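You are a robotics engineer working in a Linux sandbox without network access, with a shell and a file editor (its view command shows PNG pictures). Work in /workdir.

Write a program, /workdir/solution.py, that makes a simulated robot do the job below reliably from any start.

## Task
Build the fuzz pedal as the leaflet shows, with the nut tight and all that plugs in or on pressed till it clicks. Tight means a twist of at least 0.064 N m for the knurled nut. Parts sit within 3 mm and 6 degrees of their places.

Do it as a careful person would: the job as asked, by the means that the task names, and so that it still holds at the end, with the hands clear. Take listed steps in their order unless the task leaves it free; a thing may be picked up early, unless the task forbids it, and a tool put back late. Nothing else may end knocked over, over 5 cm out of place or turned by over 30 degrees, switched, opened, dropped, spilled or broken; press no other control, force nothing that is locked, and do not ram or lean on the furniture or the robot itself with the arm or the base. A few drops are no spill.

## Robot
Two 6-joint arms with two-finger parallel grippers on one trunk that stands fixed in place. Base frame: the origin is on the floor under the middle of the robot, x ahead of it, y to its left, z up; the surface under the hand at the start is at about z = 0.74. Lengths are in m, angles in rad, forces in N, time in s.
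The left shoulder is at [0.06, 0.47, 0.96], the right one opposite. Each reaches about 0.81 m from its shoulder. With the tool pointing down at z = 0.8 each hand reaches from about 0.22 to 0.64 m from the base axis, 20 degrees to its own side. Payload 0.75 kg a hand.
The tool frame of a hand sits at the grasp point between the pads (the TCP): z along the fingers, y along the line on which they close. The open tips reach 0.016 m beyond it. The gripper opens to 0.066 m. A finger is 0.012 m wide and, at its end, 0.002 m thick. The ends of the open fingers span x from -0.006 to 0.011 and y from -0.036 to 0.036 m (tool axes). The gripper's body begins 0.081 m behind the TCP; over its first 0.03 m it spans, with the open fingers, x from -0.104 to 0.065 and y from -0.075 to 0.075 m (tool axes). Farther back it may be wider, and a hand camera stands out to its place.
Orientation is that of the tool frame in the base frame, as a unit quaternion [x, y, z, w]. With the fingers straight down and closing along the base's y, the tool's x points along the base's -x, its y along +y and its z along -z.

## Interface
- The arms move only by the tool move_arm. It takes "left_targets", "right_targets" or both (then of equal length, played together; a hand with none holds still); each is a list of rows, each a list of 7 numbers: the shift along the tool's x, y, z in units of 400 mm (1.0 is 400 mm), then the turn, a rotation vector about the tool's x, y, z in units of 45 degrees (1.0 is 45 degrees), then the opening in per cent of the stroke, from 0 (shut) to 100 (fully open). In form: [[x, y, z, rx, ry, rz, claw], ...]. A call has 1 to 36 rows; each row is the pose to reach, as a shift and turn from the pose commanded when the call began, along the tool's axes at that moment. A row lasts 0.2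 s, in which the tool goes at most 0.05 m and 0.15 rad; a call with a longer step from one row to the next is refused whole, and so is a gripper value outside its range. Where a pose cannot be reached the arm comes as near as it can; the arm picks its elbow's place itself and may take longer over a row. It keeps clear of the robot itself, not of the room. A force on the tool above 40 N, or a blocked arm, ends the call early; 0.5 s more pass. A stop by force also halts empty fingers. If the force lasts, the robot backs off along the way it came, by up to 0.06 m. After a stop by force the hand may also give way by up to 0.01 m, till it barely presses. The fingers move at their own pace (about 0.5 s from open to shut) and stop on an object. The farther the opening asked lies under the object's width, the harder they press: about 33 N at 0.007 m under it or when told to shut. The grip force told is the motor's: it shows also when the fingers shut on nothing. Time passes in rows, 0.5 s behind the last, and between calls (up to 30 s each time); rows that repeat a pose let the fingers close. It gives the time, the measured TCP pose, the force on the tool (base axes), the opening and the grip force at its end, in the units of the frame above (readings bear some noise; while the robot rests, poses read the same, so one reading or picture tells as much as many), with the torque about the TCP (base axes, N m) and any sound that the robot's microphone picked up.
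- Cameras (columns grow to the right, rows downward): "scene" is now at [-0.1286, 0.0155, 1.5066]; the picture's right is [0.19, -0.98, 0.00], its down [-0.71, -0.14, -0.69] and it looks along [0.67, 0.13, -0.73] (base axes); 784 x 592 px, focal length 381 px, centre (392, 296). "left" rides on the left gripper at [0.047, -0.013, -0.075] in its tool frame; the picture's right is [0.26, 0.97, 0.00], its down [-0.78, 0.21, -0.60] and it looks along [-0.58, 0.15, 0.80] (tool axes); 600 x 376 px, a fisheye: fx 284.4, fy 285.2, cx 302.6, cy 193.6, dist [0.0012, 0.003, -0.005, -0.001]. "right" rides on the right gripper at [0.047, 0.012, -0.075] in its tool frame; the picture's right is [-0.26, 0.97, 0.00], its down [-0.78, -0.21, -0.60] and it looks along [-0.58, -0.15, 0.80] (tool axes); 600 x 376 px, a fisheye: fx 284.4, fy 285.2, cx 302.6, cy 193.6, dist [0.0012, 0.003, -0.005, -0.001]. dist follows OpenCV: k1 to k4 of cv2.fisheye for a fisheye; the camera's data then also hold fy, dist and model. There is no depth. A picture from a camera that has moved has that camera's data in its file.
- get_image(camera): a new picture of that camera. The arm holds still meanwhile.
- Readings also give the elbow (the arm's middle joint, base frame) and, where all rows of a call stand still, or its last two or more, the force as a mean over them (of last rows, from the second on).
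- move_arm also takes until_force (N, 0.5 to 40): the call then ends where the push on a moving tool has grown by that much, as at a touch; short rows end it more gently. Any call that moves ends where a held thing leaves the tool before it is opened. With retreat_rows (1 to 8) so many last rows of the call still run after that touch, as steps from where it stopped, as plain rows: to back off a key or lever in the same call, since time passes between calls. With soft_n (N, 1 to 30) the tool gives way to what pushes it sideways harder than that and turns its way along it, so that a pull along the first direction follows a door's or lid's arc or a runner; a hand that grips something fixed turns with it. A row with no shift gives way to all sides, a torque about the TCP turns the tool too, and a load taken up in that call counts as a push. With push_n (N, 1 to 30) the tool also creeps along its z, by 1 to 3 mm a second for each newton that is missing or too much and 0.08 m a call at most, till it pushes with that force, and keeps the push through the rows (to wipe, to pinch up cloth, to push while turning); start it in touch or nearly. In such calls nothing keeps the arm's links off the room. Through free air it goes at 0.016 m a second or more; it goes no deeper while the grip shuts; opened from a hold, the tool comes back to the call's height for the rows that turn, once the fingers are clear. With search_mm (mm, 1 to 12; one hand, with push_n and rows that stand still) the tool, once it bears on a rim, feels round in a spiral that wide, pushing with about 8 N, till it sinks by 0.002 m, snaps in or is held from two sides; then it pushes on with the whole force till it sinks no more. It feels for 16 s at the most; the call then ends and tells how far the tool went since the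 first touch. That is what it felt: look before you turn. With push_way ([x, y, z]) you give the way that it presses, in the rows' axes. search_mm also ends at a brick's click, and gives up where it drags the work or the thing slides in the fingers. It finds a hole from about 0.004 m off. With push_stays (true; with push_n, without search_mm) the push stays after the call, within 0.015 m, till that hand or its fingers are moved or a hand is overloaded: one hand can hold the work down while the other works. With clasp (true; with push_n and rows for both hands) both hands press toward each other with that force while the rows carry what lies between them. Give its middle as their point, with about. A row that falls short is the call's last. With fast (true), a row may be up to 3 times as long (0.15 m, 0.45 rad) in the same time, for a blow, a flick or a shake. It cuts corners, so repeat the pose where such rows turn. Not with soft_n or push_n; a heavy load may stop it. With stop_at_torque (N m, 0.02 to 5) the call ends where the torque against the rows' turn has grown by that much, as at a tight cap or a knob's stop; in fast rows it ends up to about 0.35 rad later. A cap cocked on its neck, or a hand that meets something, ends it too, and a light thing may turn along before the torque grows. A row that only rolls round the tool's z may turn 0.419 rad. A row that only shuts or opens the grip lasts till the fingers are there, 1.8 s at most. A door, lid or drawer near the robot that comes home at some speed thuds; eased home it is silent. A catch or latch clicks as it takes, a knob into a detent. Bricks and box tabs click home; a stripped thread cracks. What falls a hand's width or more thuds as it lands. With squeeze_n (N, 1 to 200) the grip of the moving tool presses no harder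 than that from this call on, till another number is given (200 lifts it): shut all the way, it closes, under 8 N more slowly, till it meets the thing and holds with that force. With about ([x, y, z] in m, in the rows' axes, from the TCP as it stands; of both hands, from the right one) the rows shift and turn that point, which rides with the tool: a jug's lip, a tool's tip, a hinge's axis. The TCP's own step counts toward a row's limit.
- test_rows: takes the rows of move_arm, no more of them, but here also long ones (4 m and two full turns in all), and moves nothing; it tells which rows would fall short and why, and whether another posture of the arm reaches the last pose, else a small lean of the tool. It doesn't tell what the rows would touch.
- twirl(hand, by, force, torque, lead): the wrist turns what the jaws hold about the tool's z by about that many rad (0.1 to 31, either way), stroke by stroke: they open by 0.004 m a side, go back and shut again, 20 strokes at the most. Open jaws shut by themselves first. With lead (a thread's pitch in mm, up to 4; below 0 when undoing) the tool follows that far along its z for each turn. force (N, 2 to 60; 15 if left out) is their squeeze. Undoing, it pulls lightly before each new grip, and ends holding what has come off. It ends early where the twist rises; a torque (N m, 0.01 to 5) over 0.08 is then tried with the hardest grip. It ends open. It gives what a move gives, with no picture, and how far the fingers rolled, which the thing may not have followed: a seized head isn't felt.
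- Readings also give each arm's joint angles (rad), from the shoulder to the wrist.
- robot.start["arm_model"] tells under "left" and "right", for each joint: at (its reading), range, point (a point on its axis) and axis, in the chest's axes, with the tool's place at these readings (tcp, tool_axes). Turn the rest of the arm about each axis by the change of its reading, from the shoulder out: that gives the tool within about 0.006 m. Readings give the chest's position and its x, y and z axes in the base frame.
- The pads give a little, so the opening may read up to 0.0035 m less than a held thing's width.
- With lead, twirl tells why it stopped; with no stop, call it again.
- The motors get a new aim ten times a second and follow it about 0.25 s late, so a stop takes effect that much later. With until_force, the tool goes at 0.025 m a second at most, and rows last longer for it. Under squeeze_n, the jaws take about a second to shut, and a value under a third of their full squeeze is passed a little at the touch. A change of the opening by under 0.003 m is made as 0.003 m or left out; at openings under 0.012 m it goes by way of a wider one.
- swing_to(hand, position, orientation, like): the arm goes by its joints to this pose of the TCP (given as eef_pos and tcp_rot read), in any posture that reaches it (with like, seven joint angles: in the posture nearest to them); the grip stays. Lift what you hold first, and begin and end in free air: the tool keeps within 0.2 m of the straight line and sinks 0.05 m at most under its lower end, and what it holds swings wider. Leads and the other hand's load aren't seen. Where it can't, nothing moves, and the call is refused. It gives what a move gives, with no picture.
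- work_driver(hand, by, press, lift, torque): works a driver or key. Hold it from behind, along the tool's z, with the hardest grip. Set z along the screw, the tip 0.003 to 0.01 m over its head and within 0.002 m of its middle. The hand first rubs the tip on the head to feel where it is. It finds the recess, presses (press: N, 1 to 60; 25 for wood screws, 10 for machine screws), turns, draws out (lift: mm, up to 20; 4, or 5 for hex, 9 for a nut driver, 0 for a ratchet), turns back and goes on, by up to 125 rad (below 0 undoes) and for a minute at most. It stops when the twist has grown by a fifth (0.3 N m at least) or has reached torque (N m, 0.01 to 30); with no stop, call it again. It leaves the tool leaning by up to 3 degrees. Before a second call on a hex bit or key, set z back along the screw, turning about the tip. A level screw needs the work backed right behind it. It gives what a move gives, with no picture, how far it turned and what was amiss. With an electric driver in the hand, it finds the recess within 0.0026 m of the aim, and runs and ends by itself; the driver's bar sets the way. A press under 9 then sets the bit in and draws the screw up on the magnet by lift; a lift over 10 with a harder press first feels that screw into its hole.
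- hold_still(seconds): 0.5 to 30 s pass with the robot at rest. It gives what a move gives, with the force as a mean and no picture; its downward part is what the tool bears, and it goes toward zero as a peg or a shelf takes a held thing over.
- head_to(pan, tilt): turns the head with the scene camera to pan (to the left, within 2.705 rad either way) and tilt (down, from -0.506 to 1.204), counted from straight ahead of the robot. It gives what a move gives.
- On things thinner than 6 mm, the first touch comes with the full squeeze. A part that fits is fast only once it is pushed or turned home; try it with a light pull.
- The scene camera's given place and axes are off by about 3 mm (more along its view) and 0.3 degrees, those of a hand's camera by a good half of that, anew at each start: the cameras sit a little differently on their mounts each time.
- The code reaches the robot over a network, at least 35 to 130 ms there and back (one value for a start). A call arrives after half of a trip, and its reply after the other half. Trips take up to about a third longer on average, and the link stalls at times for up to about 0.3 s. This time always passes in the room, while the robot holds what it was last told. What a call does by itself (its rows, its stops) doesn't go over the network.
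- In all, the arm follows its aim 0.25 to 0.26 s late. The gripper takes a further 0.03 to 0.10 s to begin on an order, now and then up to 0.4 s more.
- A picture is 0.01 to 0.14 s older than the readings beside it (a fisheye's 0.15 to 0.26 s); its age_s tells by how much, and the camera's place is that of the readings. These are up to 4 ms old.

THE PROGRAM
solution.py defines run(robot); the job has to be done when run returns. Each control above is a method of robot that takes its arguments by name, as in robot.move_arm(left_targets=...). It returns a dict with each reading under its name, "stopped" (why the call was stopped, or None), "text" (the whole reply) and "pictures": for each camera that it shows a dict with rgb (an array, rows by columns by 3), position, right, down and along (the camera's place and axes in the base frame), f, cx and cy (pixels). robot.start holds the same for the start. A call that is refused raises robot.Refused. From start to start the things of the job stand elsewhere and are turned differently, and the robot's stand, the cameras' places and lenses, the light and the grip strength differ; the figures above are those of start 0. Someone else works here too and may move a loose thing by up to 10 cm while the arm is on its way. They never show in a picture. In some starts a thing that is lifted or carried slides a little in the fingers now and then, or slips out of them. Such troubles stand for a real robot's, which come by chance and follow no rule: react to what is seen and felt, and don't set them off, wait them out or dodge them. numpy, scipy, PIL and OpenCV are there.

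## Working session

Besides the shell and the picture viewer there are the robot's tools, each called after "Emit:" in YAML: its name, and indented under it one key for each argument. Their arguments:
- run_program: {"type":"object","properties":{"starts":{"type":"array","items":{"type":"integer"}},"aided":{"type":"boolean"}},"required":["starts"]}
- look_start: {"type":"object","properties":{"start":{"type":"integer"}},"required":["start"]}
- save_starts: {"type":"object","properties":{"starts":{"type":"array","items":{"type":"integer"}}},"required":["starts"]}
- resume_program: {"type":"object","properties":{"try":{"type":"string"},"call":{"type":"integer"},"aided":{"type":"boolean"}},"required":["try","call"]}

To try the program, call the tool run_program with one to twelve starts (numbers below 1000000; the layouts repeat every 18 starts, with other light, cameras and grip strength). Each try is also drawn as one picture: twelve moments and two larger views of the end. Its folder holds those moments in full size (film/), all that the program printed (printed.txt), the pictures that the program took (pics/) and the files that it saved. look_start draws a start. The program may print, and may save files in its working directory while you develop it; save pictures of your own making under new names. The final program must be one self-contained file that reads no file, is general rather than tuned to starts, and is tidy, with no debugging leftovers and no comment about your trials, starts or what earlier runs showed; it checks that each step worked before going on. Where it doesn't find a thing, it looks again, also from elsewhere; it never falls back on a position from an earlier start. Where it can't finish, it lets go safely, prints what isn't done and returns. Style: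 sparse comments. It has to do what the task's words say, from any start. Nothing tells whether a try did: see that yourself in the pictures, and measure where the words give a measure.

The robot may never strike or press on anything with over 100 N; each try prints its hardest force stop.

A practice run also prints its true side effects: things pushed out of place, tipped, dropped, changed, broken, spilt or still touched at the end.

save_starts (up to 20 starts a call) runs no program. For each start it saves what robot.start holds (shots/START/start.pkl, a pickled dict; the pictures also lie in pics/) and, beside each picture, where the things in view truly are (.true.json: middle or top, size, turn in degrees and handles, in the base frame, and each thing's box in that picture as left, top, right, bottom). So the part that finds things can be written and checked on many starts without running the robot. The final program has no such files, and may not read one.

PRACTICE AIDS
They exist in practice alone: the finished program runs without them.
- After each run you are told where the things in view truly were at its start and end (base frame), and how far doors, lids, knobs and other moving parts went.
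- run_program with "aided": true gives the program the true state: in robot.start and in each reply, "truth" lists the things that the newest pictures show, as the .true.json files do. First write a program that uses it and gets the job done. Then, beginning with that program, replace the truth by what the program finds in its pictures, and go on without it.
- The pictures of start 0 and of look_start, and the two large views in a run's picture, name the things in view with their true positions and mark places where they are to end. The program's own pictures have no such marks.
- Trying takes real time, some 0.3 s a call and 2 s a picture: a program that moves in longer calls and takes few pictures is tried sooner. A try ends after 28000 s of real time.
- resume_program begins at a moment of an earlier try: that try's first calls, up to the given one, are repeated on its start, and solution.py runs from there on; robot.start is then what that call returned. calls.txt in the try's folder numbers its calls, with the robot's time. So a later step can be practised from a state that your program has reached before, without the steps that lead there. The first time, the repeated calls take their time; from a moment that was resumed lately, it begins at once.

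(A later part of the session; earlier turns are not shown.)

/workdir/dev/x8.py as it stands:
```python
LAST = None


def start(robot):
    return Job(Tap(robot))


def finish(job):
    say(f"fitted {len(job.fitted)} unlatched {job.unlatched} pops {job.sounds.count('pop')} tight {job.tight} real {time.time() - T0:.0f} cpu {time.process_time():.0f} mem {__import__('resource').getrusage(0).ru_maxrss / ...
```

```bash
cd /workdir && ls && ls src dev && cat dev/build.sh && cat dev/final.py && wc -l src/*.py && diff -r src src_bak11 | head -400
```

```text
__pycache__
cache
dev
pics
runs
shots
solution.py
src
src_bak1
src_bak10
src_bak11
src_bak2
src_bak3
src_bak4
src_bak5
src_bak6
src_bak7
src_bak8
src_bak9
src_old1
start0
dev:
L.py
L2.py
at.py
ba.py
bl.npy
bl.py
bl2.py
bm.py
build.sh
cal.py
cal0.pkl
cal1.pkl
cal2.py
cam.py
cover.py
d1.py
d2.py
d3.py
d4.py
d5.py
d6.py
dbg1.py
dbg2.py
ds.py
ds2.py
ds3.py
e1.py
e2.py
e3.py
e4.py
e5.py
e6.py
e7.py
en.py
exp1.py
film.py
final.py
final_v1.py
fing.py
fr.py
fr2.py
full.py
h2.py
h3.py
h4.py
harness.py
heights.py
ident.py
jk.py
k.py
kin.py
kn.py
lay.py
lg.sh
lib.py
mem.py
mkbench.py
n2.py
notes.py
nutlib.py
p1.py
par.sh
pics.py
pl.py
pm.py
pops.py
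pops2.py
ptr.py
q.py
q2.py
raw.py
rect.py
rs.sh
sag.py
shape.py
sk.py
sm.py
sol_048.py
st.py
st2.py
stf.py
sub.py
t1.py
t10.py
t11.py
t12.py
t2.py
t3.py
t4.py
t5.py
t6.py
t7.py
t8.py
t9.py
tplan.py
tr.py
ts.py
ts2.py
tsurvey.py
u1.py
u2.py
u3.py
u4.py
x1.py
x10.py
x11.py
x12.py
x13.py
x14.py
x2.py
x3.py
x4.py
x5.py
x6.py
x7.py
x8.py
x9.py
xlib.py
yw.py
yw2.py
zoom.py

src:
a_geom.py
b_model.py
c_parts.py
d_vision.py
e_fit.py
f_arm.py
g_find.py
h_plan.py
i_moves.py
j_job.py
#!/bin/bash
cd /workdir; cat src/*.py | sed 's/^    job = Job(robot)$/    job = start(robot)/' > solution.py; cat dev/harness.py "${1:-dev/x8.py}" >> solution.py; python3 -m py_compile solution.py && wc -l solution.py
"""Builds the clean solution and lists unused names."""
import ast, glob, re, sys
out = []
for line in "".join(open(f).read() for f in sorted(glob.glob("/workdir/src/*.py"))).split("\n"):
    if line.endswith("#D") or line.endswith("#D<"):
        continue
    if line.endswith("#D>"):
        line = line[4:-3].rstrip()
    out.append(line)
text = "\n".join(out).rstrip() + "\n"
text = re.sub(r"\n+(# -{20})", r"\n\n\n\1", text)
text = re.sub(r"\n{4,}", "\n\n\n", text)
text = re.sub(r"(?<=[^\n])\n\n(class |def )", r"\n\n\n\1", text)
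text = re.sub(r"(# -{20}.*)\n\n\n", r"\1\n\n", text)
path = sys.argv[1] if len(sys.argv) > 1 else "/workdir/solution.py"
open(path, "w").write(text)
tree = ast.parse(text)
loads = {n.id for n in ast.walk(tree) if isinstance(n, ast.Name) and isinstance(n.ctx, ast.Load)}
attrs = {n.attr for n in ast.walk(tree) if isinstance(n, ast.Attribute) and isinstance(n.ctx, ast.Load)}
for n in ast.walk(tree):
    if isinstance(n, (ast.FunctionDef, ast.ClassDef)) and n.name not in loads | attrs and not n.name.startswith("__") and n.name != "run":
        print("unused def", n.name)
    if isinstance(n, ast.Attribute) and isinstance(n.ctx, ast.Store) and n.attr not in attrs:
        print("unused attr", n.attr, n.lineno)
    if isinstance(n, ast.alias) and (n.asname or n.name) not in loads:
        print("unused import", n.name)
    if isinstance(n, ast.FunctionDef):
        used = {m.id for m in ast.walk(n) if isinstance(m, ast.Name) and isinstance(m.ctx, ast.Load)}
        stored = {m.id for m in ast.walk(n) if isinstance(m, ast.Name) and isinstance(m.ctx, ast.Store)}
        stored |= {a.arg for a in n.args.args}
        for name in stored - used - {"_", "self"}:
            print("unused local", n.name, name)
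for n in tree.body:
    if isinstance(n, ast.Assign):
        for m in ast.walk(n):
            if isinstance(m, ast.Name) and isinstance(m.ctx, ast.Store) and m.id not in loads:
                print("unused global", m.id)
import builtins
defined = {n.id for n in ast.walk(tree) if isinstance(n, ast.Name) and isinstance(n.ctx, ast.Store)} | set(dir(builtins))
defined |= {n.name for n in ast.walk(tree) if isinstance(n, (ast.FunctionDef, ast.ClassDef, ast.ExceptHandler))}
defined |= {a.arg for a in ast.walk(tree) if isinstance(a, ast.arg)} | {n.asname or n.name for n in ast.walk(tree) if isinstance(n, ast.alias)}
print("undefined", loads - defined)
lines = text.split("\n")
print(len(lines), "lines; longest", max(map(len, lines)), "; prints", [i + 1 for i, l in enumerate(lines) if "print(" in l])
   114 src/a_geom.py
   175 src/b_model.py
   189 src/c_parts.py
   198 src/d_vision.py
   101 src/e_fit.py
   254 src/f_arm.py
   416 src/g_find.py
   112 src/h_plan.py
   309 src/i_moves.py
   713 src/j_job.py
  2581 total
diff -r src/c_parts.py src_bak11/c_parts.py
166,167c166
< UNDERSIDES = {"knob": Mark(SPOKES, contrast_over(0.5), 1, 16),
<               "cap": Mark([rot_z(k * pi / 8)[:, 0] * r for k in range(16) for r in (4, 5)], lambda look: look[:, 3] - 0.07, 1, 12.1),
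---
> UNDERSIDES = {"knob": Mark(SPOKES, contrast_over(0.25), 1, 16), "cap": Mark(SPOKES, contrast_over(0.25), 1, 12.1),
diff -r src/f_arm.py src_bak11/f_arm.py
10c10
< STROKE, LIGHT, FIRM = 0.066, 4, 200
---
> STROKE, LIGHT, FIRM = 0.066, 2, 200
209,213c209,212
<     def bear_down(self, shifts, force, **options):
<         """Shifts the hand while the robot itself keeps it pressing down."""
<         R = self.tool[:3, :3]
<         rows = [[*(R.T @ shift / 0.4).tolist(), 0, 0, 0, 0] for shift in shifts]
<         self.call("move_arm", **{f"{self.hand}_targets": rows}, push_n=force, push_way=(-R[2]).tolist(), **options)
---
>     def feel(self):
>         """Feels round in a small spiral for the hole that the load has missed."""
>         self.call("move_arm", **{f"{self.hand}_targets": [[0] * 7] * 3}, push_n=6, search_mm=2.5,
>                   push_way=(-self.tool[2, :3]).tolist())
diff -r src/g_find.py src_bak11/g_find.py
292c292
< def find_lost(views, name, part, place, scene, hints, dropped):
---
> def find_lost(views, name, part, place, scene, hints, on_stand):
295c295
<     if name in STANDS and not dropped:
---
>     if on_stand:
299c299
<     if score < (0.62 if dropped else 0.48) and len(near) > 1:
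---
>     if score < 0.62 and len(near) > 1:
diff -r src/i_moves.py src_bak11/i_moves.py
240c240
<         """Where shut fingertips set in to bring a body into the open, and their shift: behind it if there is room, else on top."""
---
>         """The short shift that takes a body farthest into the open."""
246,253c246
<         ways = sorted((rot_z(a * DEG)[:, 0] * 0.035 for a in range(0, 360, 10)),
<                       key=lambda way: -sum(openness(way * share) / share for share in (0.1, 0.25, 0.5, 1)))
<         for way in ways[:15]:
<             spot = body.centre + unit(way) * (((body.points - body.centre) @ unit(way)).min() - 8 * MM)
<             spot[2] = body.points[:, 2].min() + 3 * MM
<             with suppress(Trouble):
<                 return self.fingertip(spot, way, body.name, 0.7), way, False
<         return self.fingertip(body.top_over(apply(body.T, body.model.centres[0]))), ways[0], True
---
>         return max((rot_z(a * DEG)[:, 0] * 0.035 for a in range(0, 360, 20)), key=lambda way: openness(way) + openness(way / 2))
273,278c266,267
<     def fingertip(self, spot, way=np.zeros(3), name=None, least=-np.inf):
<         """The arm and the tool pose with most room for shut fingertips on a spot, and for their way from there through a body."""
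<         def room(T):
<             return min(self.bench.clearance(raised(T, 1.5 * MM) + pose(way * share) - np.eye(4), 0, name if share else None)
<                        for share in (0, 0.5, 1))
< 
---
>     def fingertip(self, spot):
>         """The arm and the hand's turn with which shut fingertips best press on a spot."""
280,281c269,270
<         rooms = np.minimum([room(T) for T in tools], 3)
<         merits = np.array([ease(arm, tools) + np.where(rooms > least, rooms, -np.inf) + (arm is self.builder) for arm in self.arms])
---
>         rooms = np.array([min(self.bench.clearance(raised(T, 1.5 * MM), 0, None), 3) for T in tools])
>         merits = np.array([ease(arm, tools) + rooms + (arm is self.builder) for arm in self.arms])
285c274
<         return self.arms[k], tools[i]
---
>         return self.arms[k], tools[i, :3, :3]
diff -r src/j_job.py src_bak11/j_job.py
100c100
<             score, body = find_lost(views, name, part, place, scene, [best[1], home], name in self.dropped)
---
>             score, body = find_lost(views, name, part, place, scene, [best[1], home], name in STANDS and name not in self.dropped)
384c384
<             arm.bear_down(np.zeros((3, 3)), 6, search_mm=2.5)
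---
>             arm.feel()
482c482
<         arm, T = self.planner.fingertip(apply(self.pedal.T, spot))
---
>         arm, turn = self.planner.fingertip(apply(self.pedal.T, spot))
485c485
<         self.bench.travel(arm, raised(T, 0.025))
---
>         self.bench.travel(arm, pose(apply(self.pedal.T, spot) + 0.025 * UP - turn @ FINGERTIP, turn))
487c487
<         T, arm.opening = pose(apply(self.pedal.T, spot) - T[:3, :3] @ FINGERTIP, T[:3, :3]), 0.0
---
>         T, arm.opening = pose(apply(self.pedal.T, spot) - turn @ FINGERTIP, turn), 0.0
576c576
<         """A part that no hand can take is looked at again; the next time it is shoved into the open with shut fingertips."""
---
>         """A part that no hand can take is looked at again; the next time it is drawn into the open with shut fingertips."""
581c581,582
<             (arm, T), way, on_top = self.planner.way_out(body)
---
>             spot, way = body.top_over(apply(body.T, body.model.centres[0])), self.planner.way_out(body)
>             arm, turn = self.planner.fingertip(spot)
583,590c584,589
<             arm.opening = 0.0
<             self.bench.travel(arm, raised(T, 0.02))
<             arm.descend(T, np.array([14, 8, 5, 2]) * MM)
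<             if on_top:
<                 arm.bear_down(np.outer(np.linspace(-1, 1, 20).clip(0), way), 2)
<             else:
<                 arm.line(nudge(T, np.r_[way, 0, 0, 0]), 0.005, learn=0)
<             print("DRAG", on_top, way * 1e3, -arm.miss(T) * 1e3, arm.reading("ft_force"))  #D
---
>             T, arm.opening = pose(spot - turn @ FINGERTIP, turn), 0.0
>             self.bench.travel(arm, raised(T, 0.012))
>             arm.descend(T, np.array([8, 5, 2, -1]) * MM)
>             arm.line(nudge(T, np.r_[way - 3 * MM * UP, 0, 0, 0]), 0.006, learn=0)
>             print("DRAG", way * 1e3, -arm.miss(T) * 1e3, arm.reading("ft_force"))  #D
>             arm.relax()
646d644
<             self.dropped.add(name)
```

```bash
cd /workdir && cat src/f_arm.py src/i_moves.py
```

```text
# ---------------------------------------------------------------- arms

UPPER_ARM, UPPER_ARM_BEND, FOREARM, HAND_LENGTH = hypot(0.05955, 0.3), atan2(0.05955, 0.3), 0.3, 0.1997
WRIST_TO_TOOL = np.array([[0, 0, 1.0], [0, 1, 0], [-1, 0, 0]])
JOINT_LOW = np.array([-3.0, -1.7, 0.42, -2.2, 0.2, -2.95])
JOINT_HIGH = np.array([3.0, 1.17, 2.9, 2.2, 2.1, 2.95])
DOWN = np.diag([-1.0, 1, -1])
STROKE, LIGHT, FIRM = 0.066, 4, 200
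STIFFNESS = np.array([43, 265, 227, 26, 90, 10])


class Trouble(Exception):
    """Something did not go as planned."""


class Slid(Trouble):
    """The load no longer sits as it was gripped."""


class Stuck(Exception):
    """The job cannot go on."""


class Linkage:
    """An arm's kinematics, and what is known of the errors in its readings."""

    def __init__(self, hand, mount):
        self.hand, self.side = hand, 1 if hand == "right" else -1
        self.shoulder = np.array([0.06, -0.47 * self.side, 0.96])
        self.mount, self.offsets, self.balance = mount, np.zeros(6), np.ones(3)

    def shift(self, step):
        self.offsets = self.offsets + step

    def forward(self, q):
        R = rot_z(self.side * q[0]) @ rot_y(q[1])
        p = self.shoulder + R @ [0.05955, 0, 0.3]
        R = R @ rot_y(q[2] - pi / 2)
        p = p + R[:, 0] * FOREARM
        R = R @ rot_x(self.side * q[3]) @ rot_y(q[4]) @ rot_x(self.side * q[5])
        return pose(p + R[:, 0] * HAND_LENGTH, R @ WRIST_TO_TOOL)

    def joints(self, T):
        """The joint angles for a tool pose, or for each of a list of them."""
        T = np.asarray(T)
        x, y, z = (T[..., :3, 3] - T[..., :3, 2] * HAND_LENGTH - self.shoulder).T
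        span = np.clip(np.sqrt(x * x + y * y + z * z), 0.05, UPPER_ARM + FOREARM - 1e-6)
        lift = np.arctan2(np.hypot(x, y), z) - np.arccos((UPPER_ARM ** 2 + span ** 2 - FOREARM ** 2) / (2 * UPPER_ARM * span))
        bend = np.arccos((span ** 2 - UPPER_ARM ** 2 - FOREARM ** 2) / (2 * UPPER_ARM * FOREARM))
        turn = np.arctan2(y, x)
        forearm = Rotation.from_euler("ZY", np.array([turn, lift + bend - pi / 2]).T)
        W = (forearm.inv().as_matrix() @ T[..., :3, :3] @ WRIST_TO_TOOL.T).T
        return np.array([self.side * turn, lift - UPPER_ARM_BEND, bend + UPPER_ARM_BEND,
                         self.side * np.arctan2(W[0, 1], -W[0, 2]), np.arctan2(np.hypot(W[0, 1], W[0, 2]), W[0, 0]),
                         self.side * np.arctan2(W[1, 0], W[2, 0])]).T

    def leeway(self, T):
        """How far the joints are from their limits at a pose; below zero it is out of reach."""
        q = self.joints(T) - self.offsets
        return np.minimum(q - JOINT_LOW, JOINT_HIGH - q).min(-1)

    def jacobian(self, q, rider=np.eye(4)):
        T = self.forward(q) @ rider
        return np.array([offset(self.forward(q + d * 1e-6) @ rider, T) * 1e6 for d in np.eye(6)]).T

    def route(self, start, end):
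        """Tool poses on the way between two, by the joints; what the hand holds is kept level if they allow it."""
        poses = [self.forward(q) for q in np.linspace(self.joints(start), self.joints(end), 40)]
        ups = [P[:3, :3] @ up for P, up in zip(poses, np.linspace(start[2, :3], end[2, :3], 40))]
        level = [pose(P[:3, 3], uprighting(up) @ P[:3, :3]) for P, up in zip(poses, ups)]
        smooth = np.abs(np.diff(self.joints(level), axis=0)).max() < 0.2
        return level if smooth and self.leeway(level).min() >= min(self.leeway([start, end]).min() - 0.01, 0) else poses

    def camera(self, read):
        return self.forward(read + self.offsets) @ self.mount

    def view(self, picture, read, gap):
        view = View(picture, self.balance)
        view.arm, view.read, view.gap = self, read, gap
        self.refresh(view)
        return view

    def refresh(self, view):
        view.T, view.balance = self.camera(view.read), np.float32(self.balance)
        view.riders = [finger.at(inv(self.mount) @ finger.T) for finger in fingers(view.gap)]


def hull_points():
    def rings(low, high, shares, across):
        u, v = np.meshgrid(np.linspace(0, 1, across[0]), np.linspace(0, 1, across[1]))
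        mix = np.stack([(1 - u) * (1 - v), u * (1 - v), u * v, (1 - u) * v], -1).reshape(-1, 4)
        return np.vstack([mix @ (low + (high - low) * share) for share in shares])

    blade = rings(*np.split(FINGERS[1].prisms[0].points, 2), np.linspace(0, 1, 14) ** 1.5, (5, 2))
    carrier = rings(*np.split(box(3, 17, -50, -81, 52, 22, "finger").points, 2), (0, 1), (5, 2))
    face = grid(np.linspace(-104, 65, 12), np.linspace(-75, 75, 11), [-81]) * MM
    face = face[np.abs(face[:, 1]) < np.interp(face[:, 0], [-0.104, -0.042, 0.037, 0.065], [0.036, 0.076, 0.076, 0.046])]
    rim = face[ConvexHull(face[:, :2]).vertices]
    wrist = [rot_z(a * DEG) @ [0.055, 0, z] for a in range(0, 360, 45) for z in (-0.14, -0.17, -0.2)]
    return np.vstack([blade, carrier]), face, np.vstack([rim, rim - [0, 0, 0.03], wrist, [[-0.11, 0, -0.13]]])


FINGER_HULL, PALM_HULL, WRIST_HULL = hull_points()


def hull(gap):
    """Points on the outside of a hand, in its tool frame."""
    return np.vstack([(FINGER_HULL + [0, gap / 2, 0]) * [1, s, 1] for s in (-1, 1)] + [PALM_HULL, WRIST_HULL])


class Arm(Linkage):
    """Drives one arm, leaning against each joint's friction and learning how far it droops."""

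    def __init__(self, robot, hand, readings, sounds):
        self.robot, self.hand, self.readings, self.sounds = robot, hand, readings, sounds
        super().__init__(hand, inv(self.reported) @ View(readings["pictures"][hand]).T)
        self.aim, self.aim_known = self.read, False
        self.droop, self.lean = np.zeros(6), np.zeros(6)
        self.opening, self.load = STROKE, None

    def reading(self, name):
        return np.array(self.readings[f"{self.hand}_{name}"], float)

    @property
    def reported(self):
        return pose(self.reading("eef_pos"), Rotation.from_quat(self.reading("tcp_rot")).as_matrix())

    @property
    def read(self):
        return self.joints(self.reported)

    @property
    def tool(self):
        return self.forward(self.read + self.offsets)

    @property
    def gap(self):
        return float(self.reading("finger_gap"))

    def call(self, name, **arguments):
        try:
            reply = getattr(self.robot, name)(**arguments)
        except self.robot.Refused as refusal:
            raise Trouble(f"{name} was refused ({refusal})") from refusal
        self.readings.update(reply)
        self.sounds += re.findall(r"\w+", " ".join(re.findall(r"heard:(.*)", reply["text"])))
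        return reply

    def send(self, aims, **options):
        """Plays joint aims as rows."""
        rows, aims = [], np.clip(aims, JOINT_LOW - 0.1, JOINT_HIGH + 0.045)
        for before, after in zip([self.aim, *aims], aims):
            poses = [self.forward(q) for q in np.linspace(before, after, 5)]
            step = 4 * np.linalg.norm([offset(a, b).reshape(2, 3) for a, b in zip(poses[1:], poses)], axis=2).max(0)
            count = int(max(step / [0.046, 0.14])) + 1
            rows += list(np.linspace(before, after, count + 1)[1:])
        for part in np.array_split(np.array(rows), (len(rows) + 35) // 36):
            start = inv(self.forward(self.aim))
            steps = [offset(start @ self.forward(aim), np.eye(4)) / np.repeat([0.4, pi / 4], 3) for aim in part]
            targets = [[*step.tolist(), 100 * self.opening / STROKE] for step in steps]
            reply = self.call("move_arm", **{f"{self.hand}_targets": targets}, **options)
            self.aim = part[-1]
            if reply["stopped"] or "out of reach" in reply["text"]:
                self.aim, self.aim_known = self.read, False
                raise Trouble(reply["stopped"] or "a pose was out of reach")

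    def aim_for(self, q, step):
        self.lean = np.clip(self.lean + step / 0.001, -1, 1)
        return q - self.offsets + self.droop + self.lean * np.array([5.3, 8.5 + 8.5 * abs(q[1]), 7.5, 3, 2, 4.5]) * 1e-3

    def paced(self, path, stride):
        """Rows along a path of joint angles that start and end gently."""
        poses = [self.forward(q) for q in path]
        steps = np.array([offset(a, b) for a, b in zip(poses[1:], poses)])
        costs = np.maximum(np.linalg.norm(steps[:, :3], axis=1) / stride, np.linalg.norm(steps[:, 3:], axis=1) / 0.12)
        costs = np.r_[0, np.cumsum(costs + 1e-9)]
        count = int(costs[-1] + 1.7)
        marks = np.minimum((np.arange(count) + 0.5) / max(count - 1, 0.5), 1) * costs[-1]
        return list(np.array([np.interp(marks, costs, joint) for joint in np.transpose(path)]).T)

    def straight(self, start, end):
        return self.joints([nudge(start, offset(end, start) * share) for share in np.linspace(0, 1, 9)])

    def follow(self, rows, learn=0.8):
        aims = [self.aim_for(q, q - before) for before, q in zip([self.read + self.offsets] + rows, rows)]
        self.send(aims + aims[-1:])
        miss = (rows[-1] - self.offsets - self.read) * (np.abs(self.lean) > 0.9)
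        self.droop = np.clip(self.droop + learn * miss * [1, 1, 1, 0.75, 0.6, 0.75], -0.05, 0.05)

    def line(self, T, stride=0.025, learn=0.8):
        self.follow(self.paced(self.straight(self.tool, T), stride), learn)

    def descend(self, T, heights):
        """Comes down over T in small steps, each of which trims the last one's miss; gives the miss sideways."""
        for height in heights:
            self.line(raised(T, height), 0.004, 0.4)
        return np.linalg.norm(self.miss(T)[:2])

    def anchor(self):
        """Makes the robot's command equal to the aim again."""
        T = self.forward(self.aim)
        with suppress(Trouble):
            self.call("swing_to", hand=self.hand, position=T[:3, 3].tolist(),
                      orientation=Rotation.from_matrix(T[:3, :3]).as_quat().tolist(), like=self.reading("joint angles").tolist())
            self.aim_known = True

    def bear_down(self, shifts, force, **options):
        """Shifts the hand while the robot itself keeps it pressing down."""
        R = self.tool[:3, :3]
        rows = [[*(R.T @ shift / 0.4).tolist(), 0, 0, 0, 0] for shift in shifts]
        self.call("move_arm", **{f"{self.hand}_targets": rows}, push_n=force, push_way=(-R[2]).tolist(), **options)
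        self.aim, self.aim_known, self.lean = self.read + self.droop, False, np.zeros(6)
        self.anchor()

    def miss(self, T):
        """From the fingertips to where they would be at T."""
        return apply(T, FINGERTIP) - apply(self.tool, FINGERTIP)

    def press(self, force):
        """Aims the joints so that the fingertips push straight down from where they are."""
        q = self.read + self.offsets
        give = -force * self.jacobian(q, pose(FINGERTIP))[2] / STIFFNESS
        self.lean = np.zeros(6)
        aim = self.aim_for(q, give * [0, 1, 1, 0, 0, 0]) + give
        self.send([*np.linspace(self.aim, aim, 5)[1:], aim])

    def relax(self):
        """Stops pushing, where the hand is."""
        self.lean = np.zeros(6)
        with suppress(Trouble):
            self.send([self.read + self.droop] * 2)

    def grip(self, opening, squeeze=FIRM):
        self.opening = min(opening, STROKE)
        for _ in range(3):
            with suppress(Trouble):
                return self.send([self.aim] * 2, squeeze_n=squeeze)

    def roll(self, angle, pivot):
        """Turns clockwise about a point of the tool, by the wrist alone; gives the twist that this takes."""
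        start, aims = self.read + self.offsets, []
        centre = apply(self.forward(start), pivot)
        for share in np.linspace(0, 1, int(abs(angle) / 0.13) + 2)[1:]:
            q = start + np.eye(6)[5] * self.side * angle * share
            q[3:5] += np.linalg.solve(self.jacobian(q, pose(pivot))[:2, 3:5], (centre - apply(self.forward(q), pivot))[:2])
            aims.append(self.aim + q - start)
        self.send(aims + aims[-1:])
        return -self.reading("moment") @ self.tool[:3, 2]

    def look(self):
        return self.view(self.call("get_image", camera=self.hand)["pictures"][self.hand], self.read, self.gap)



class Move:
    """A way for an arm to take a body to a goal; grasp is the tool's pose in the body's frame."""

    def __init__(self, arm, body, grasp, hold, spare, goal):
        self.arm, self.body, self.grasp, self.spare, self.goal = arm, body, grasp, spare, goal
        self.width, self.play, self.fits = hold.width, hold.play, False
        self.held, self.regarded, self.alarms, self.returns = inv(grasp), False, 0, 0


def pad_middle(turn, depth):
    """The middle of the level line across the pads that lies depth over their lowest corner, in the tool's frame."""
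    corners = FINGERS[1].prisms[0].points[[0, 1, 5, 4]] * [1, 0, 1]
    heights = corners @ turn[2] - (corners @ turn[2]).min() - depth
    return np.mean([a + (b - a) * h / (h - k) for a, b, h, k in
                    zip(corners, np.roll(corners, 1, 0), heights, np.roll(heights, 1)) if h * k < 0], 0)


def grasps(body, holds, steepest, skew=0.0):
    """Tool poses that pinch a body with a nearly level closing line, each with its hold and merit; skew takes it by the corners."""
    R, found = body.T[:3, :3], []
    for hold in holds:
        if hold.axis is not None:
            closings = [s * rot_z(turn) @ R[:, hold.axis] for s in (-1, 1) for turn in {skew, -skew}]
            hold = copy.copy(hold)
            hold.width *= cos(skew) + sin(skew)
        elif abs(R[2, 2]) > 0.9:
            closings = [rot_z(a * DEG)[:, 0] for a in range(0, 360, 15)]
        else:
            closings = [s * unit(np.cross(UP, R[:, 2])) for s in (-1, 1)]
        for y, tilt, depth in itertools.product(closings, np.arange(-49, 50, 7) * DEG, hold.depths):
            if abs(y[2]) < 0.6 and abs(tilt) <= steepest and hold.width < STROKE - 5 * MM:
                z = unit(np.cross(y, UP) * sin(tilt) + np.cross(y, np.cross(y, UP)) * cos(tilt))
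                turn = np.array([np.cross(y, z), y, z]).T
                if hold.axis is None and abs(R[2, 2]) > 0.9:
                    middle = pad_middle(turn, depth)
                else:
                    middle = FINGERTIP - UP * (depth - 5 * MM * abs(sin(tilt))) / cos(tilt)
                merit = hold.merit + 80 * (depth - hold.depths[0]) - 6 * max(abs(y[2]) - 0.3, 0)
                found.append((pose(apply(body.T, hold.centre) - turn @ middle, turn), hold, merit))
    return found


def ease(arm, tools, margin=0.0):
    """How well an arm manages these tool poses; minus infinity where it does not."""
    higher = tools + pose([0, 0, 0.05]) - np.eye(4)
    leeway = np.minimum(arm.leeway(tools), arm.leeway(higher))
    wrists = (tools[:, :3, :3] @ WRIST_HULL.T + tools[:, :3, 3:]).transpose(0, 2, 1)
    clear = (wrists[..., 2] > floor(wrists) + 3 * MM).all(1)
    return np.where((leeway > margin) & clear, np.minimum(leeway / 0.3, 1) - 2 * (1 + tools[:, 2, 2]), -np.inf)


class Planner:
    """Chooses arms, grasps and places to set things down."""

    def __init__(self, bench, arms):
< truncated lines 312-320 >
...  clearance = min(self.bench.clearance(tool, hold.width + s, body.name) for s in (0, spare))
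            if clearance >= 1:
                return spare, merit + min(clearance, 3) / 4
        return 0, -np.inf

    def transfer(self, body, goal_sets, steepest=pi, facing=None, skew=0.0, sink=0.0):
        """The best move of a body to each set of goal poses in turn, where there is one.

        facing is a point on whose side the camera should be at the goal; sink is the room needed under the fingers there.
        """
        options = grasps(body, self.parts[body.name].holds, steepest, skew)
        if not options:
            return
        tools, taking = np.array([tool for tool, _, _ in options]), cache(lambda i: self.taking(body, *options[i][:2]))
        starts = np.array([ease(arm, tools) + [merit for _, _, merit in options] for arm in self.arms])
        if not any(taking(i)[0] for i in np.argsort(-starts.max(0)) if starts[:, i].max() > -np.inf):
            return
        for goals in goal_sets:
            pairs = []
            for arm, start in zip(self.arms, starts):
                usable = np.nonzero(start > -np.inf)[0]
                for goal in goals if len(usable) else ():
                    ends = goal @ inv(body.T) @ tools[usable]
                    merits = start[usable] + ease(arm, ends, 0.02 if facing is None else 0.07)
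                    if facing is not None:
                        merits += 0.4 * np.clip(ends[:, :2, 0] @ (facing - goal[:3, 3])[:2] / 0.02, -1, 1)
                    pairs += [(merits[k], arm, usable[k], goal, ends[k]) for k in np.nonzero(merits > -np.inf)[0]]
            best, tried = (-np.inf, None), 0
            for merit, arm, i, goal, end in sorted(pairs, key=lambda pair: -pair[0]):
                if merit + 1.5 < best[0] or tried > (40 if best[1] else 250):
                    break
                hold, (spare, bonus) = options[i][1], taking(i)
                if not spare:
                    starts[:, i] = -np.inf
                    continue
                tried += 1
                clearance = self.bench.clearance(raised(end, -sink), hold.width + LET_GO, body.name)
                merit += bonus + min(clearance, 3) / 4
                if clearance >= 1 and merit > best[0]:
                    best = merit, Move(arm, body, inv(body.T) @ tools[i], hold, spare, goal)
            if best[1]:
                yield best[1]

    def fitting(self, body):
        """The move that takes a body straight to its place on the pedal, if there is one."""
        part, pedal = self.parts[body.name], self.bench.bodies["base"]
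        if body.T[2, 2] < 0.8 or body.name not in STANDS and (body.T[2, 2] < 0.95 or body.perched):
            return None
        place = raised(pedal.T @ part.place, part.drop)
        count = part.turns or 12
        goals = [place @ pose(R=rot_z(2 * pi * k / count)) for k in range(count)]
        steepest, sink = (50 * DEG, 0) if body.name in STANDS else (15 * DEG, 2 * MM)
        for move in self.transfer(body, [goals], steepest, pedal.centre, sink=sink):
            move.fits = True
            return move

    def spots(self, body):
        """Free places on the table, first those that the builder reaches easily."""
        places = grid(np.arange(0.22, 0.6, 0.015), np.arange(-0.36, 0.36, 0.015), [TABLE])
        gaps = self.bench.free_space(places, body.name) - min(body.model.radius, 0.035 if body.model.large else 0.02)
        reach = np.linalg.norm((places - self.builder.shoulder)[:, :2], axis=1)
        merits = np.minimum(gaps, 0.03) / 0.015 - np.clip((np.abs(reach - 0.45) - 0.08) / 0.04, 0, 2)
        merits -= np.linalg.norm(places - body.centre, axis=1) / 0.15
        chosen = []
        for i in np.argsort(-merits):
            if gaps[i] > 0.004 and all(np.linalg.norm(places[i] - p) > 0.025 for p in chosen):
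                chosen.append(places[i])
        return chosen

    def setting_down(self, body, attitudes=None, good=lambda moved: True, skew=0.0):
        """Moves that set a body down on a free spot, in its present attitude or one of these, so that it is good."""
        sets = ([body.at(resting(body.model, rot_z(yaw) @ R, spot))
                 for yaw in np.arange(12) * pi / 6 for R in attitudes or [body.T[:3, :3]]] for spot in self.spots(body))
        yield from self.transfer(body, ([moved.T for moved in each if self.bench.gap_round(moved) > 0.008 and good(moved)]
                                        for each in sets), skew=skew)

    def staging(self, body):
        """A move that sets a body down where, and how, it is easier to take on."""
        def handier(arms, skew=0.0):
            for steepest in [30 * DEG] if upright else tipped - np.array([48, 41, 34]) * DEG:
                if self.can_take(body, arms, steepest):
                    break
                yield from self.setting_down(body, good=lambda moved: self.can_take(moved, arms, steepest), skew=skew)

        tipped = angle_between(body.T[:3, 2], UP)
        upright, hinge = tipped < 0.3, unit(np.cross(body.T[:3, 2], UP))
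        shorts = [0] if upright else [0, 40] if body.model.large else [0, 8, 16]
        raising = [rot(hinge * (tipped - short * DEG)) @ body.T[:3, :3] for short in shorts]
        if tipped > 2.3:
            raising = [turn(s * pi / 2) for turn in (rot_x, rot_y) for s in (1, -1)]
        ready = (move for move in itertools.islice(self.setting_down(body, raising), 30) if self.fitting(settled(body.at(move.goal))))
        return next(itertools.chain(ready, handier([self.builder]), () if upright else self.setting_down(body, raising),
                                    *(handier(self.arms, skew) for skew in SKEWS)), None)

    def aside(self, body):
        """A move that just takes a body out of the way."""
        return self.boldly(lambda: next((move for skew in SKEWS for move in self.setting_down(body, skew=skew)), None))

    def boldly(self, plan):
        """The plan that goes least far into the unknown round the parts."""
        for self.bench.daring in (0, 0.012, 0.025, 0.04, 0.06):
            move = plan()
            if move:
                return move

    def unstacking(self, name):
        """A move that takes a part other than this one off what it is perched on."""
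        return next(filter(None, (self.aside(body) for body in self.bench.others(name) if body.perched and body.name != "base")), None)

    def clearing(self, body):
        """A move that takes a close neighbour of a body away."""
        gaps = {other: other.gap_to(body.points).min() for other in self.bench.others(body.name)
                if other.name in KIT and other.name not in ("base", *STANDS)}
        return next(filter(None, (self.aside(other) for other in sorted(gaps, key=gaps.get) if gaps[other] < 0.03)), None)

    def passing(self, body, goals):
        """How closely a body passes the others when it is carried to each of these poses."""
        shifts = goals[:, None, :3, 3] - body.T[:3, 3]
        turns = wrap(heading(goals[:, :3, 0].T) - heading(body.T[:, 0]))
        corners = grid(*np.linspace(body.model.low, body.model.high, 3).T[:2], [0]) @ body.T[:3, :3].T
        swept = [body.T[:3, 3] + shifts * share + corners @ Rotation.from_euler("z", -turns[:, None] * share).as_matrix()
                 for share in (0.2, 0.4, 0.6, 0.8)]
        return np.min([other.gap_to(np.hstack(swept)).min(1) for other in self.bench.others(body.name)], 0)

    def workplace(self):
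        """Chooses the builder; gives whether the base will then be in a place that serves, and the next move, if any."""
        bodies, pedal, move = self.bench.bodies, self.bench.bodies["base"], self.unstacking("base")
        if move:
            return False, move
        thin = [bodies[name] for name in STANDS if name in bodies]
        loose = [body for body in bodies.values() if body.name in KIT and not body.model.large and body not in thin]
        fixed = {name: body for name, body in bodies.items() if body not in loose}
        poses = np.array([pedal.T] + [pose([x, y, TABLE], rot_z(yaw * DEG)) for x in np.arange(0.25, 0.52, 0.015)
                                      for y in np.arange(-0.24, 0.24, 0.015) for yaw in range(0, 360, 15)])

        def placed(points):
            return (poses[:, :3, :3] @ points.T + poses[:, :3, 3:]).transpose(0, 2, 1)

        outlines = placed(pedal.model.lattice[pedal.model.lattice[:, 2] == 0])
        with self.bench.supposing(fixed):
            gaps = self.bench.free_space(outlines, "base").min(1)
        in_way = np.zeros((len(loose), len(poses)), bool)
        for k, body in enumerate(loose):
            gap = body.gap_to(outlines).min(1)
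            in_way[k], gaps = gap < 0.008, np.where(gap < 0.008, gaps, np.minimum(gaps, gap))
        work = placed(np.array([part.place[:3, 3] for part in KIT.values()]))
        reaches = np.array([np.linalg.norm((work - arm.shoulder)[..., :2], axis=2).max(1) for arm in self.arms])
        merits = np.minimum(gaps, 0.03) / 0.015 - np.maximum(reaches - 0.54, 0) / 0.03 - np.maximum(reaches[::-1] - 0.6, 0) / 0.04
        merits -= 1.5 * in_way.sum(0) + np.maximum(0.285 - work[..., 0].min(1), 0) / 0.005
        merits -= np.clip(1 - self.passing(pedal, poses) / 0.02, 0, 1.2)
        merits[:, 0] += -np.inf if pedal.perched else 1.5
        merits[(reaches > 0.585) | (gaps < 0.006)] = -np.inf
        tried = []
        for k, i in zip(*np.unravel_index(np.argsort(-merits, axis=None), merits.shape)):
            if merits[k, i] == -np.inf or len(tried) > 60:
                break
            if any(k == j and np.abs(work[m] - work[i]).max() < 0.025 for j, m in tried):
                continue
            tried.append((k, i))
            self.builder, there = self.arms[k], {"base": pedal.at(poses[i])}
            cleared = fixed | {body.name: body for body, out in zip(loose, in_way[:, i]) if not out}
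            with self.bench.supposing(cleared | there):
                if not all(self.boldly(lambda: self.fitting(body)) for body in thin):
                    continue
            with self.bench.supposing(cleared):
                move = self.boldly(lambda: next(self.transfer(pedal, [[poses[i]]]), None)) if i else None
            if in_way[:, i].any() and (move or not i):
                self.bench.reserved = [there["base"]]
                move, self.bench.reserved = self.aside(loose[in_way[:, i].argmax()]), []
            if move or not (i or in_way[:, i].any()):
                return not in_way[:, i].any(), move
        return False, None

    def way_out(self, body):
        """Where shut fingertips set in to bring a body into the open, and their shift: behind it if there is room, else on top."""
        def openness(way):
            shifted = apply(body.T, body.model.lattice) + way
            reach = min(np.linalg.norm((body.centre + way - arm.shoulder)[:2]) for arm in self.arms)
            return self.bench.free_space(shifted, body.name).min() - 0.5 * max(reach - 0.5, 0.28 - body.centre[0] - way[0], 0)

        ways = sorted((rot_z(a * DEG)[:, 0] * 0.035 for a in range(0, 360, 10)),
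                      key=lambda way: -sum(openness(way * share) / share for share in (0.1, 0.25, 0.5, 1)))
        for way in ways[:15]:
            spot = body.centre + unit(way) * (((body.points - body.centre) @ unit(way)).min() - 8 * MM)
            spot[2] = body.points[:, 2].min() + 3 * MM
            with suppress(Trouble):
                return self.fingertip(spot, way, body.name, 0.7), way, False
        return self.fingertip(body.top_over(apply(body.T, body.model.centres[0]))), ways[0], True

    def viewpoint(self, place, earlier, active, height):
        """An arm and a tool pose that show a place from another side than the earlier views did."""
        best = -np.inf, None, None
        seen = [unit(view.T[:3, 3] - place) for view in earlier]
        for arm in self.arms:
            outward = unit((place - arm.shoulder) * [1, 1, 0])
            turns = [rot(np.cross(outward, UP) * lean * DEG) @ rot_z(yaw * DEG) @ DOWN
                     for lean in (-15, 0, 20, 40) for yaw in range(0, 360, 30)]
            tools = np.array([pose(place - R @ [0.015, 0, height], R) for R in turns])
            for merit, T in zip(ease(arm, tools), tools):
                side = unit(apply(T, arm.mount[:3, 3]) - place)
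                merit += 2 * min([angle_between(side, other) for other in seen] + [0.6]) + 0.7 * (arm is active)
                if merit > best[0]:
                    T = raised(T, self.bench.lift_needed(apply(T, hull(STROKE)), None))
                    merit -= 20 * (T[2, 3] - place[2] - height)
                    best = max(best, (merit if arm.leeway(T) > 0 else -np.inf, arm, T), key=SCORE)
        return best[1:]

    def fingertip(self, spot, way=np.zeros(3), name=None, least=-np.inf):
        """The arm and the tool pose with most room for shut fingertips on a spot, and for their way from there through a body."""
        def room(T):
            return min(self.bench.clearance(raised(T, 1.5 * MM) + pose(way * share) - np.eye(4), 0, name if share else None)
                       for share in (0, 0.5, 1))

        tools = np.array([pose(spot - R @ FINGERTIP, R) for R in (rot_z(a * DEG) @ DOWN for a in range(0, 360, 15))])
        rooms = np.minimum([room(T) for T in tools], 3)
        merits = np.array([ease(arm, tools) + np.where(rooms > least, rooms, -np.inf) + (arm is self.builder) for arm in self.arms])
        k, i = np.unravel_index(merits.argmax(), merits.shape)
        if merits[k, i] == -np.inf:
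            raise Trouble("no fingertip gets there")
        return self.arms[k], tools[i]

    def assemble(self, names):
        """Makes these parts pieces of the pedal."""
        pedal = self.parts["base"] = copy.copy(KIT["base"])
        prisms = list(pedal.model.prisms)
        for name in names:
            prisms += [prism.moved(KIT[name].place) for prism in KIT[name].model.prisms]
            if KIT[name].model.large:
                pedal.key, pedal.area = KIT[name].key, KIT[name].area
        pedal.model = self.bench.bodies["base"].model = Model(prisms)

    def can_take(self, body, arms, steepest):
        """Whether one of these arms can take a body easily, with its hand within an angle of the body's axis."""
        options = [o for o in grasps(body, self.parts[body.name].holds, pi) if angle_between(-o[0][:3, 2], body.T[:3, 2]) < steepest]
        eases = np.max([ease(arm, np.array([tool for tool, _, _ in options])) for arm in arms], 0) if options else []
        return any(e > -0.3 and self.taking(body, tool, hold)[1] > 0.3 for e, (tool, hold, _) in zip(eases, options))


def settled(body):
    """A body that was let go nearly upright, once it has fallen onto its foot."""
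    if body.T[2, 2] < 0.9:
        return body
    return body.at(resting(body.model, uprighting(body.T[:3, 2]) @ body.T[:3, :3], apply(body.T, body.model.centres[0])))
```

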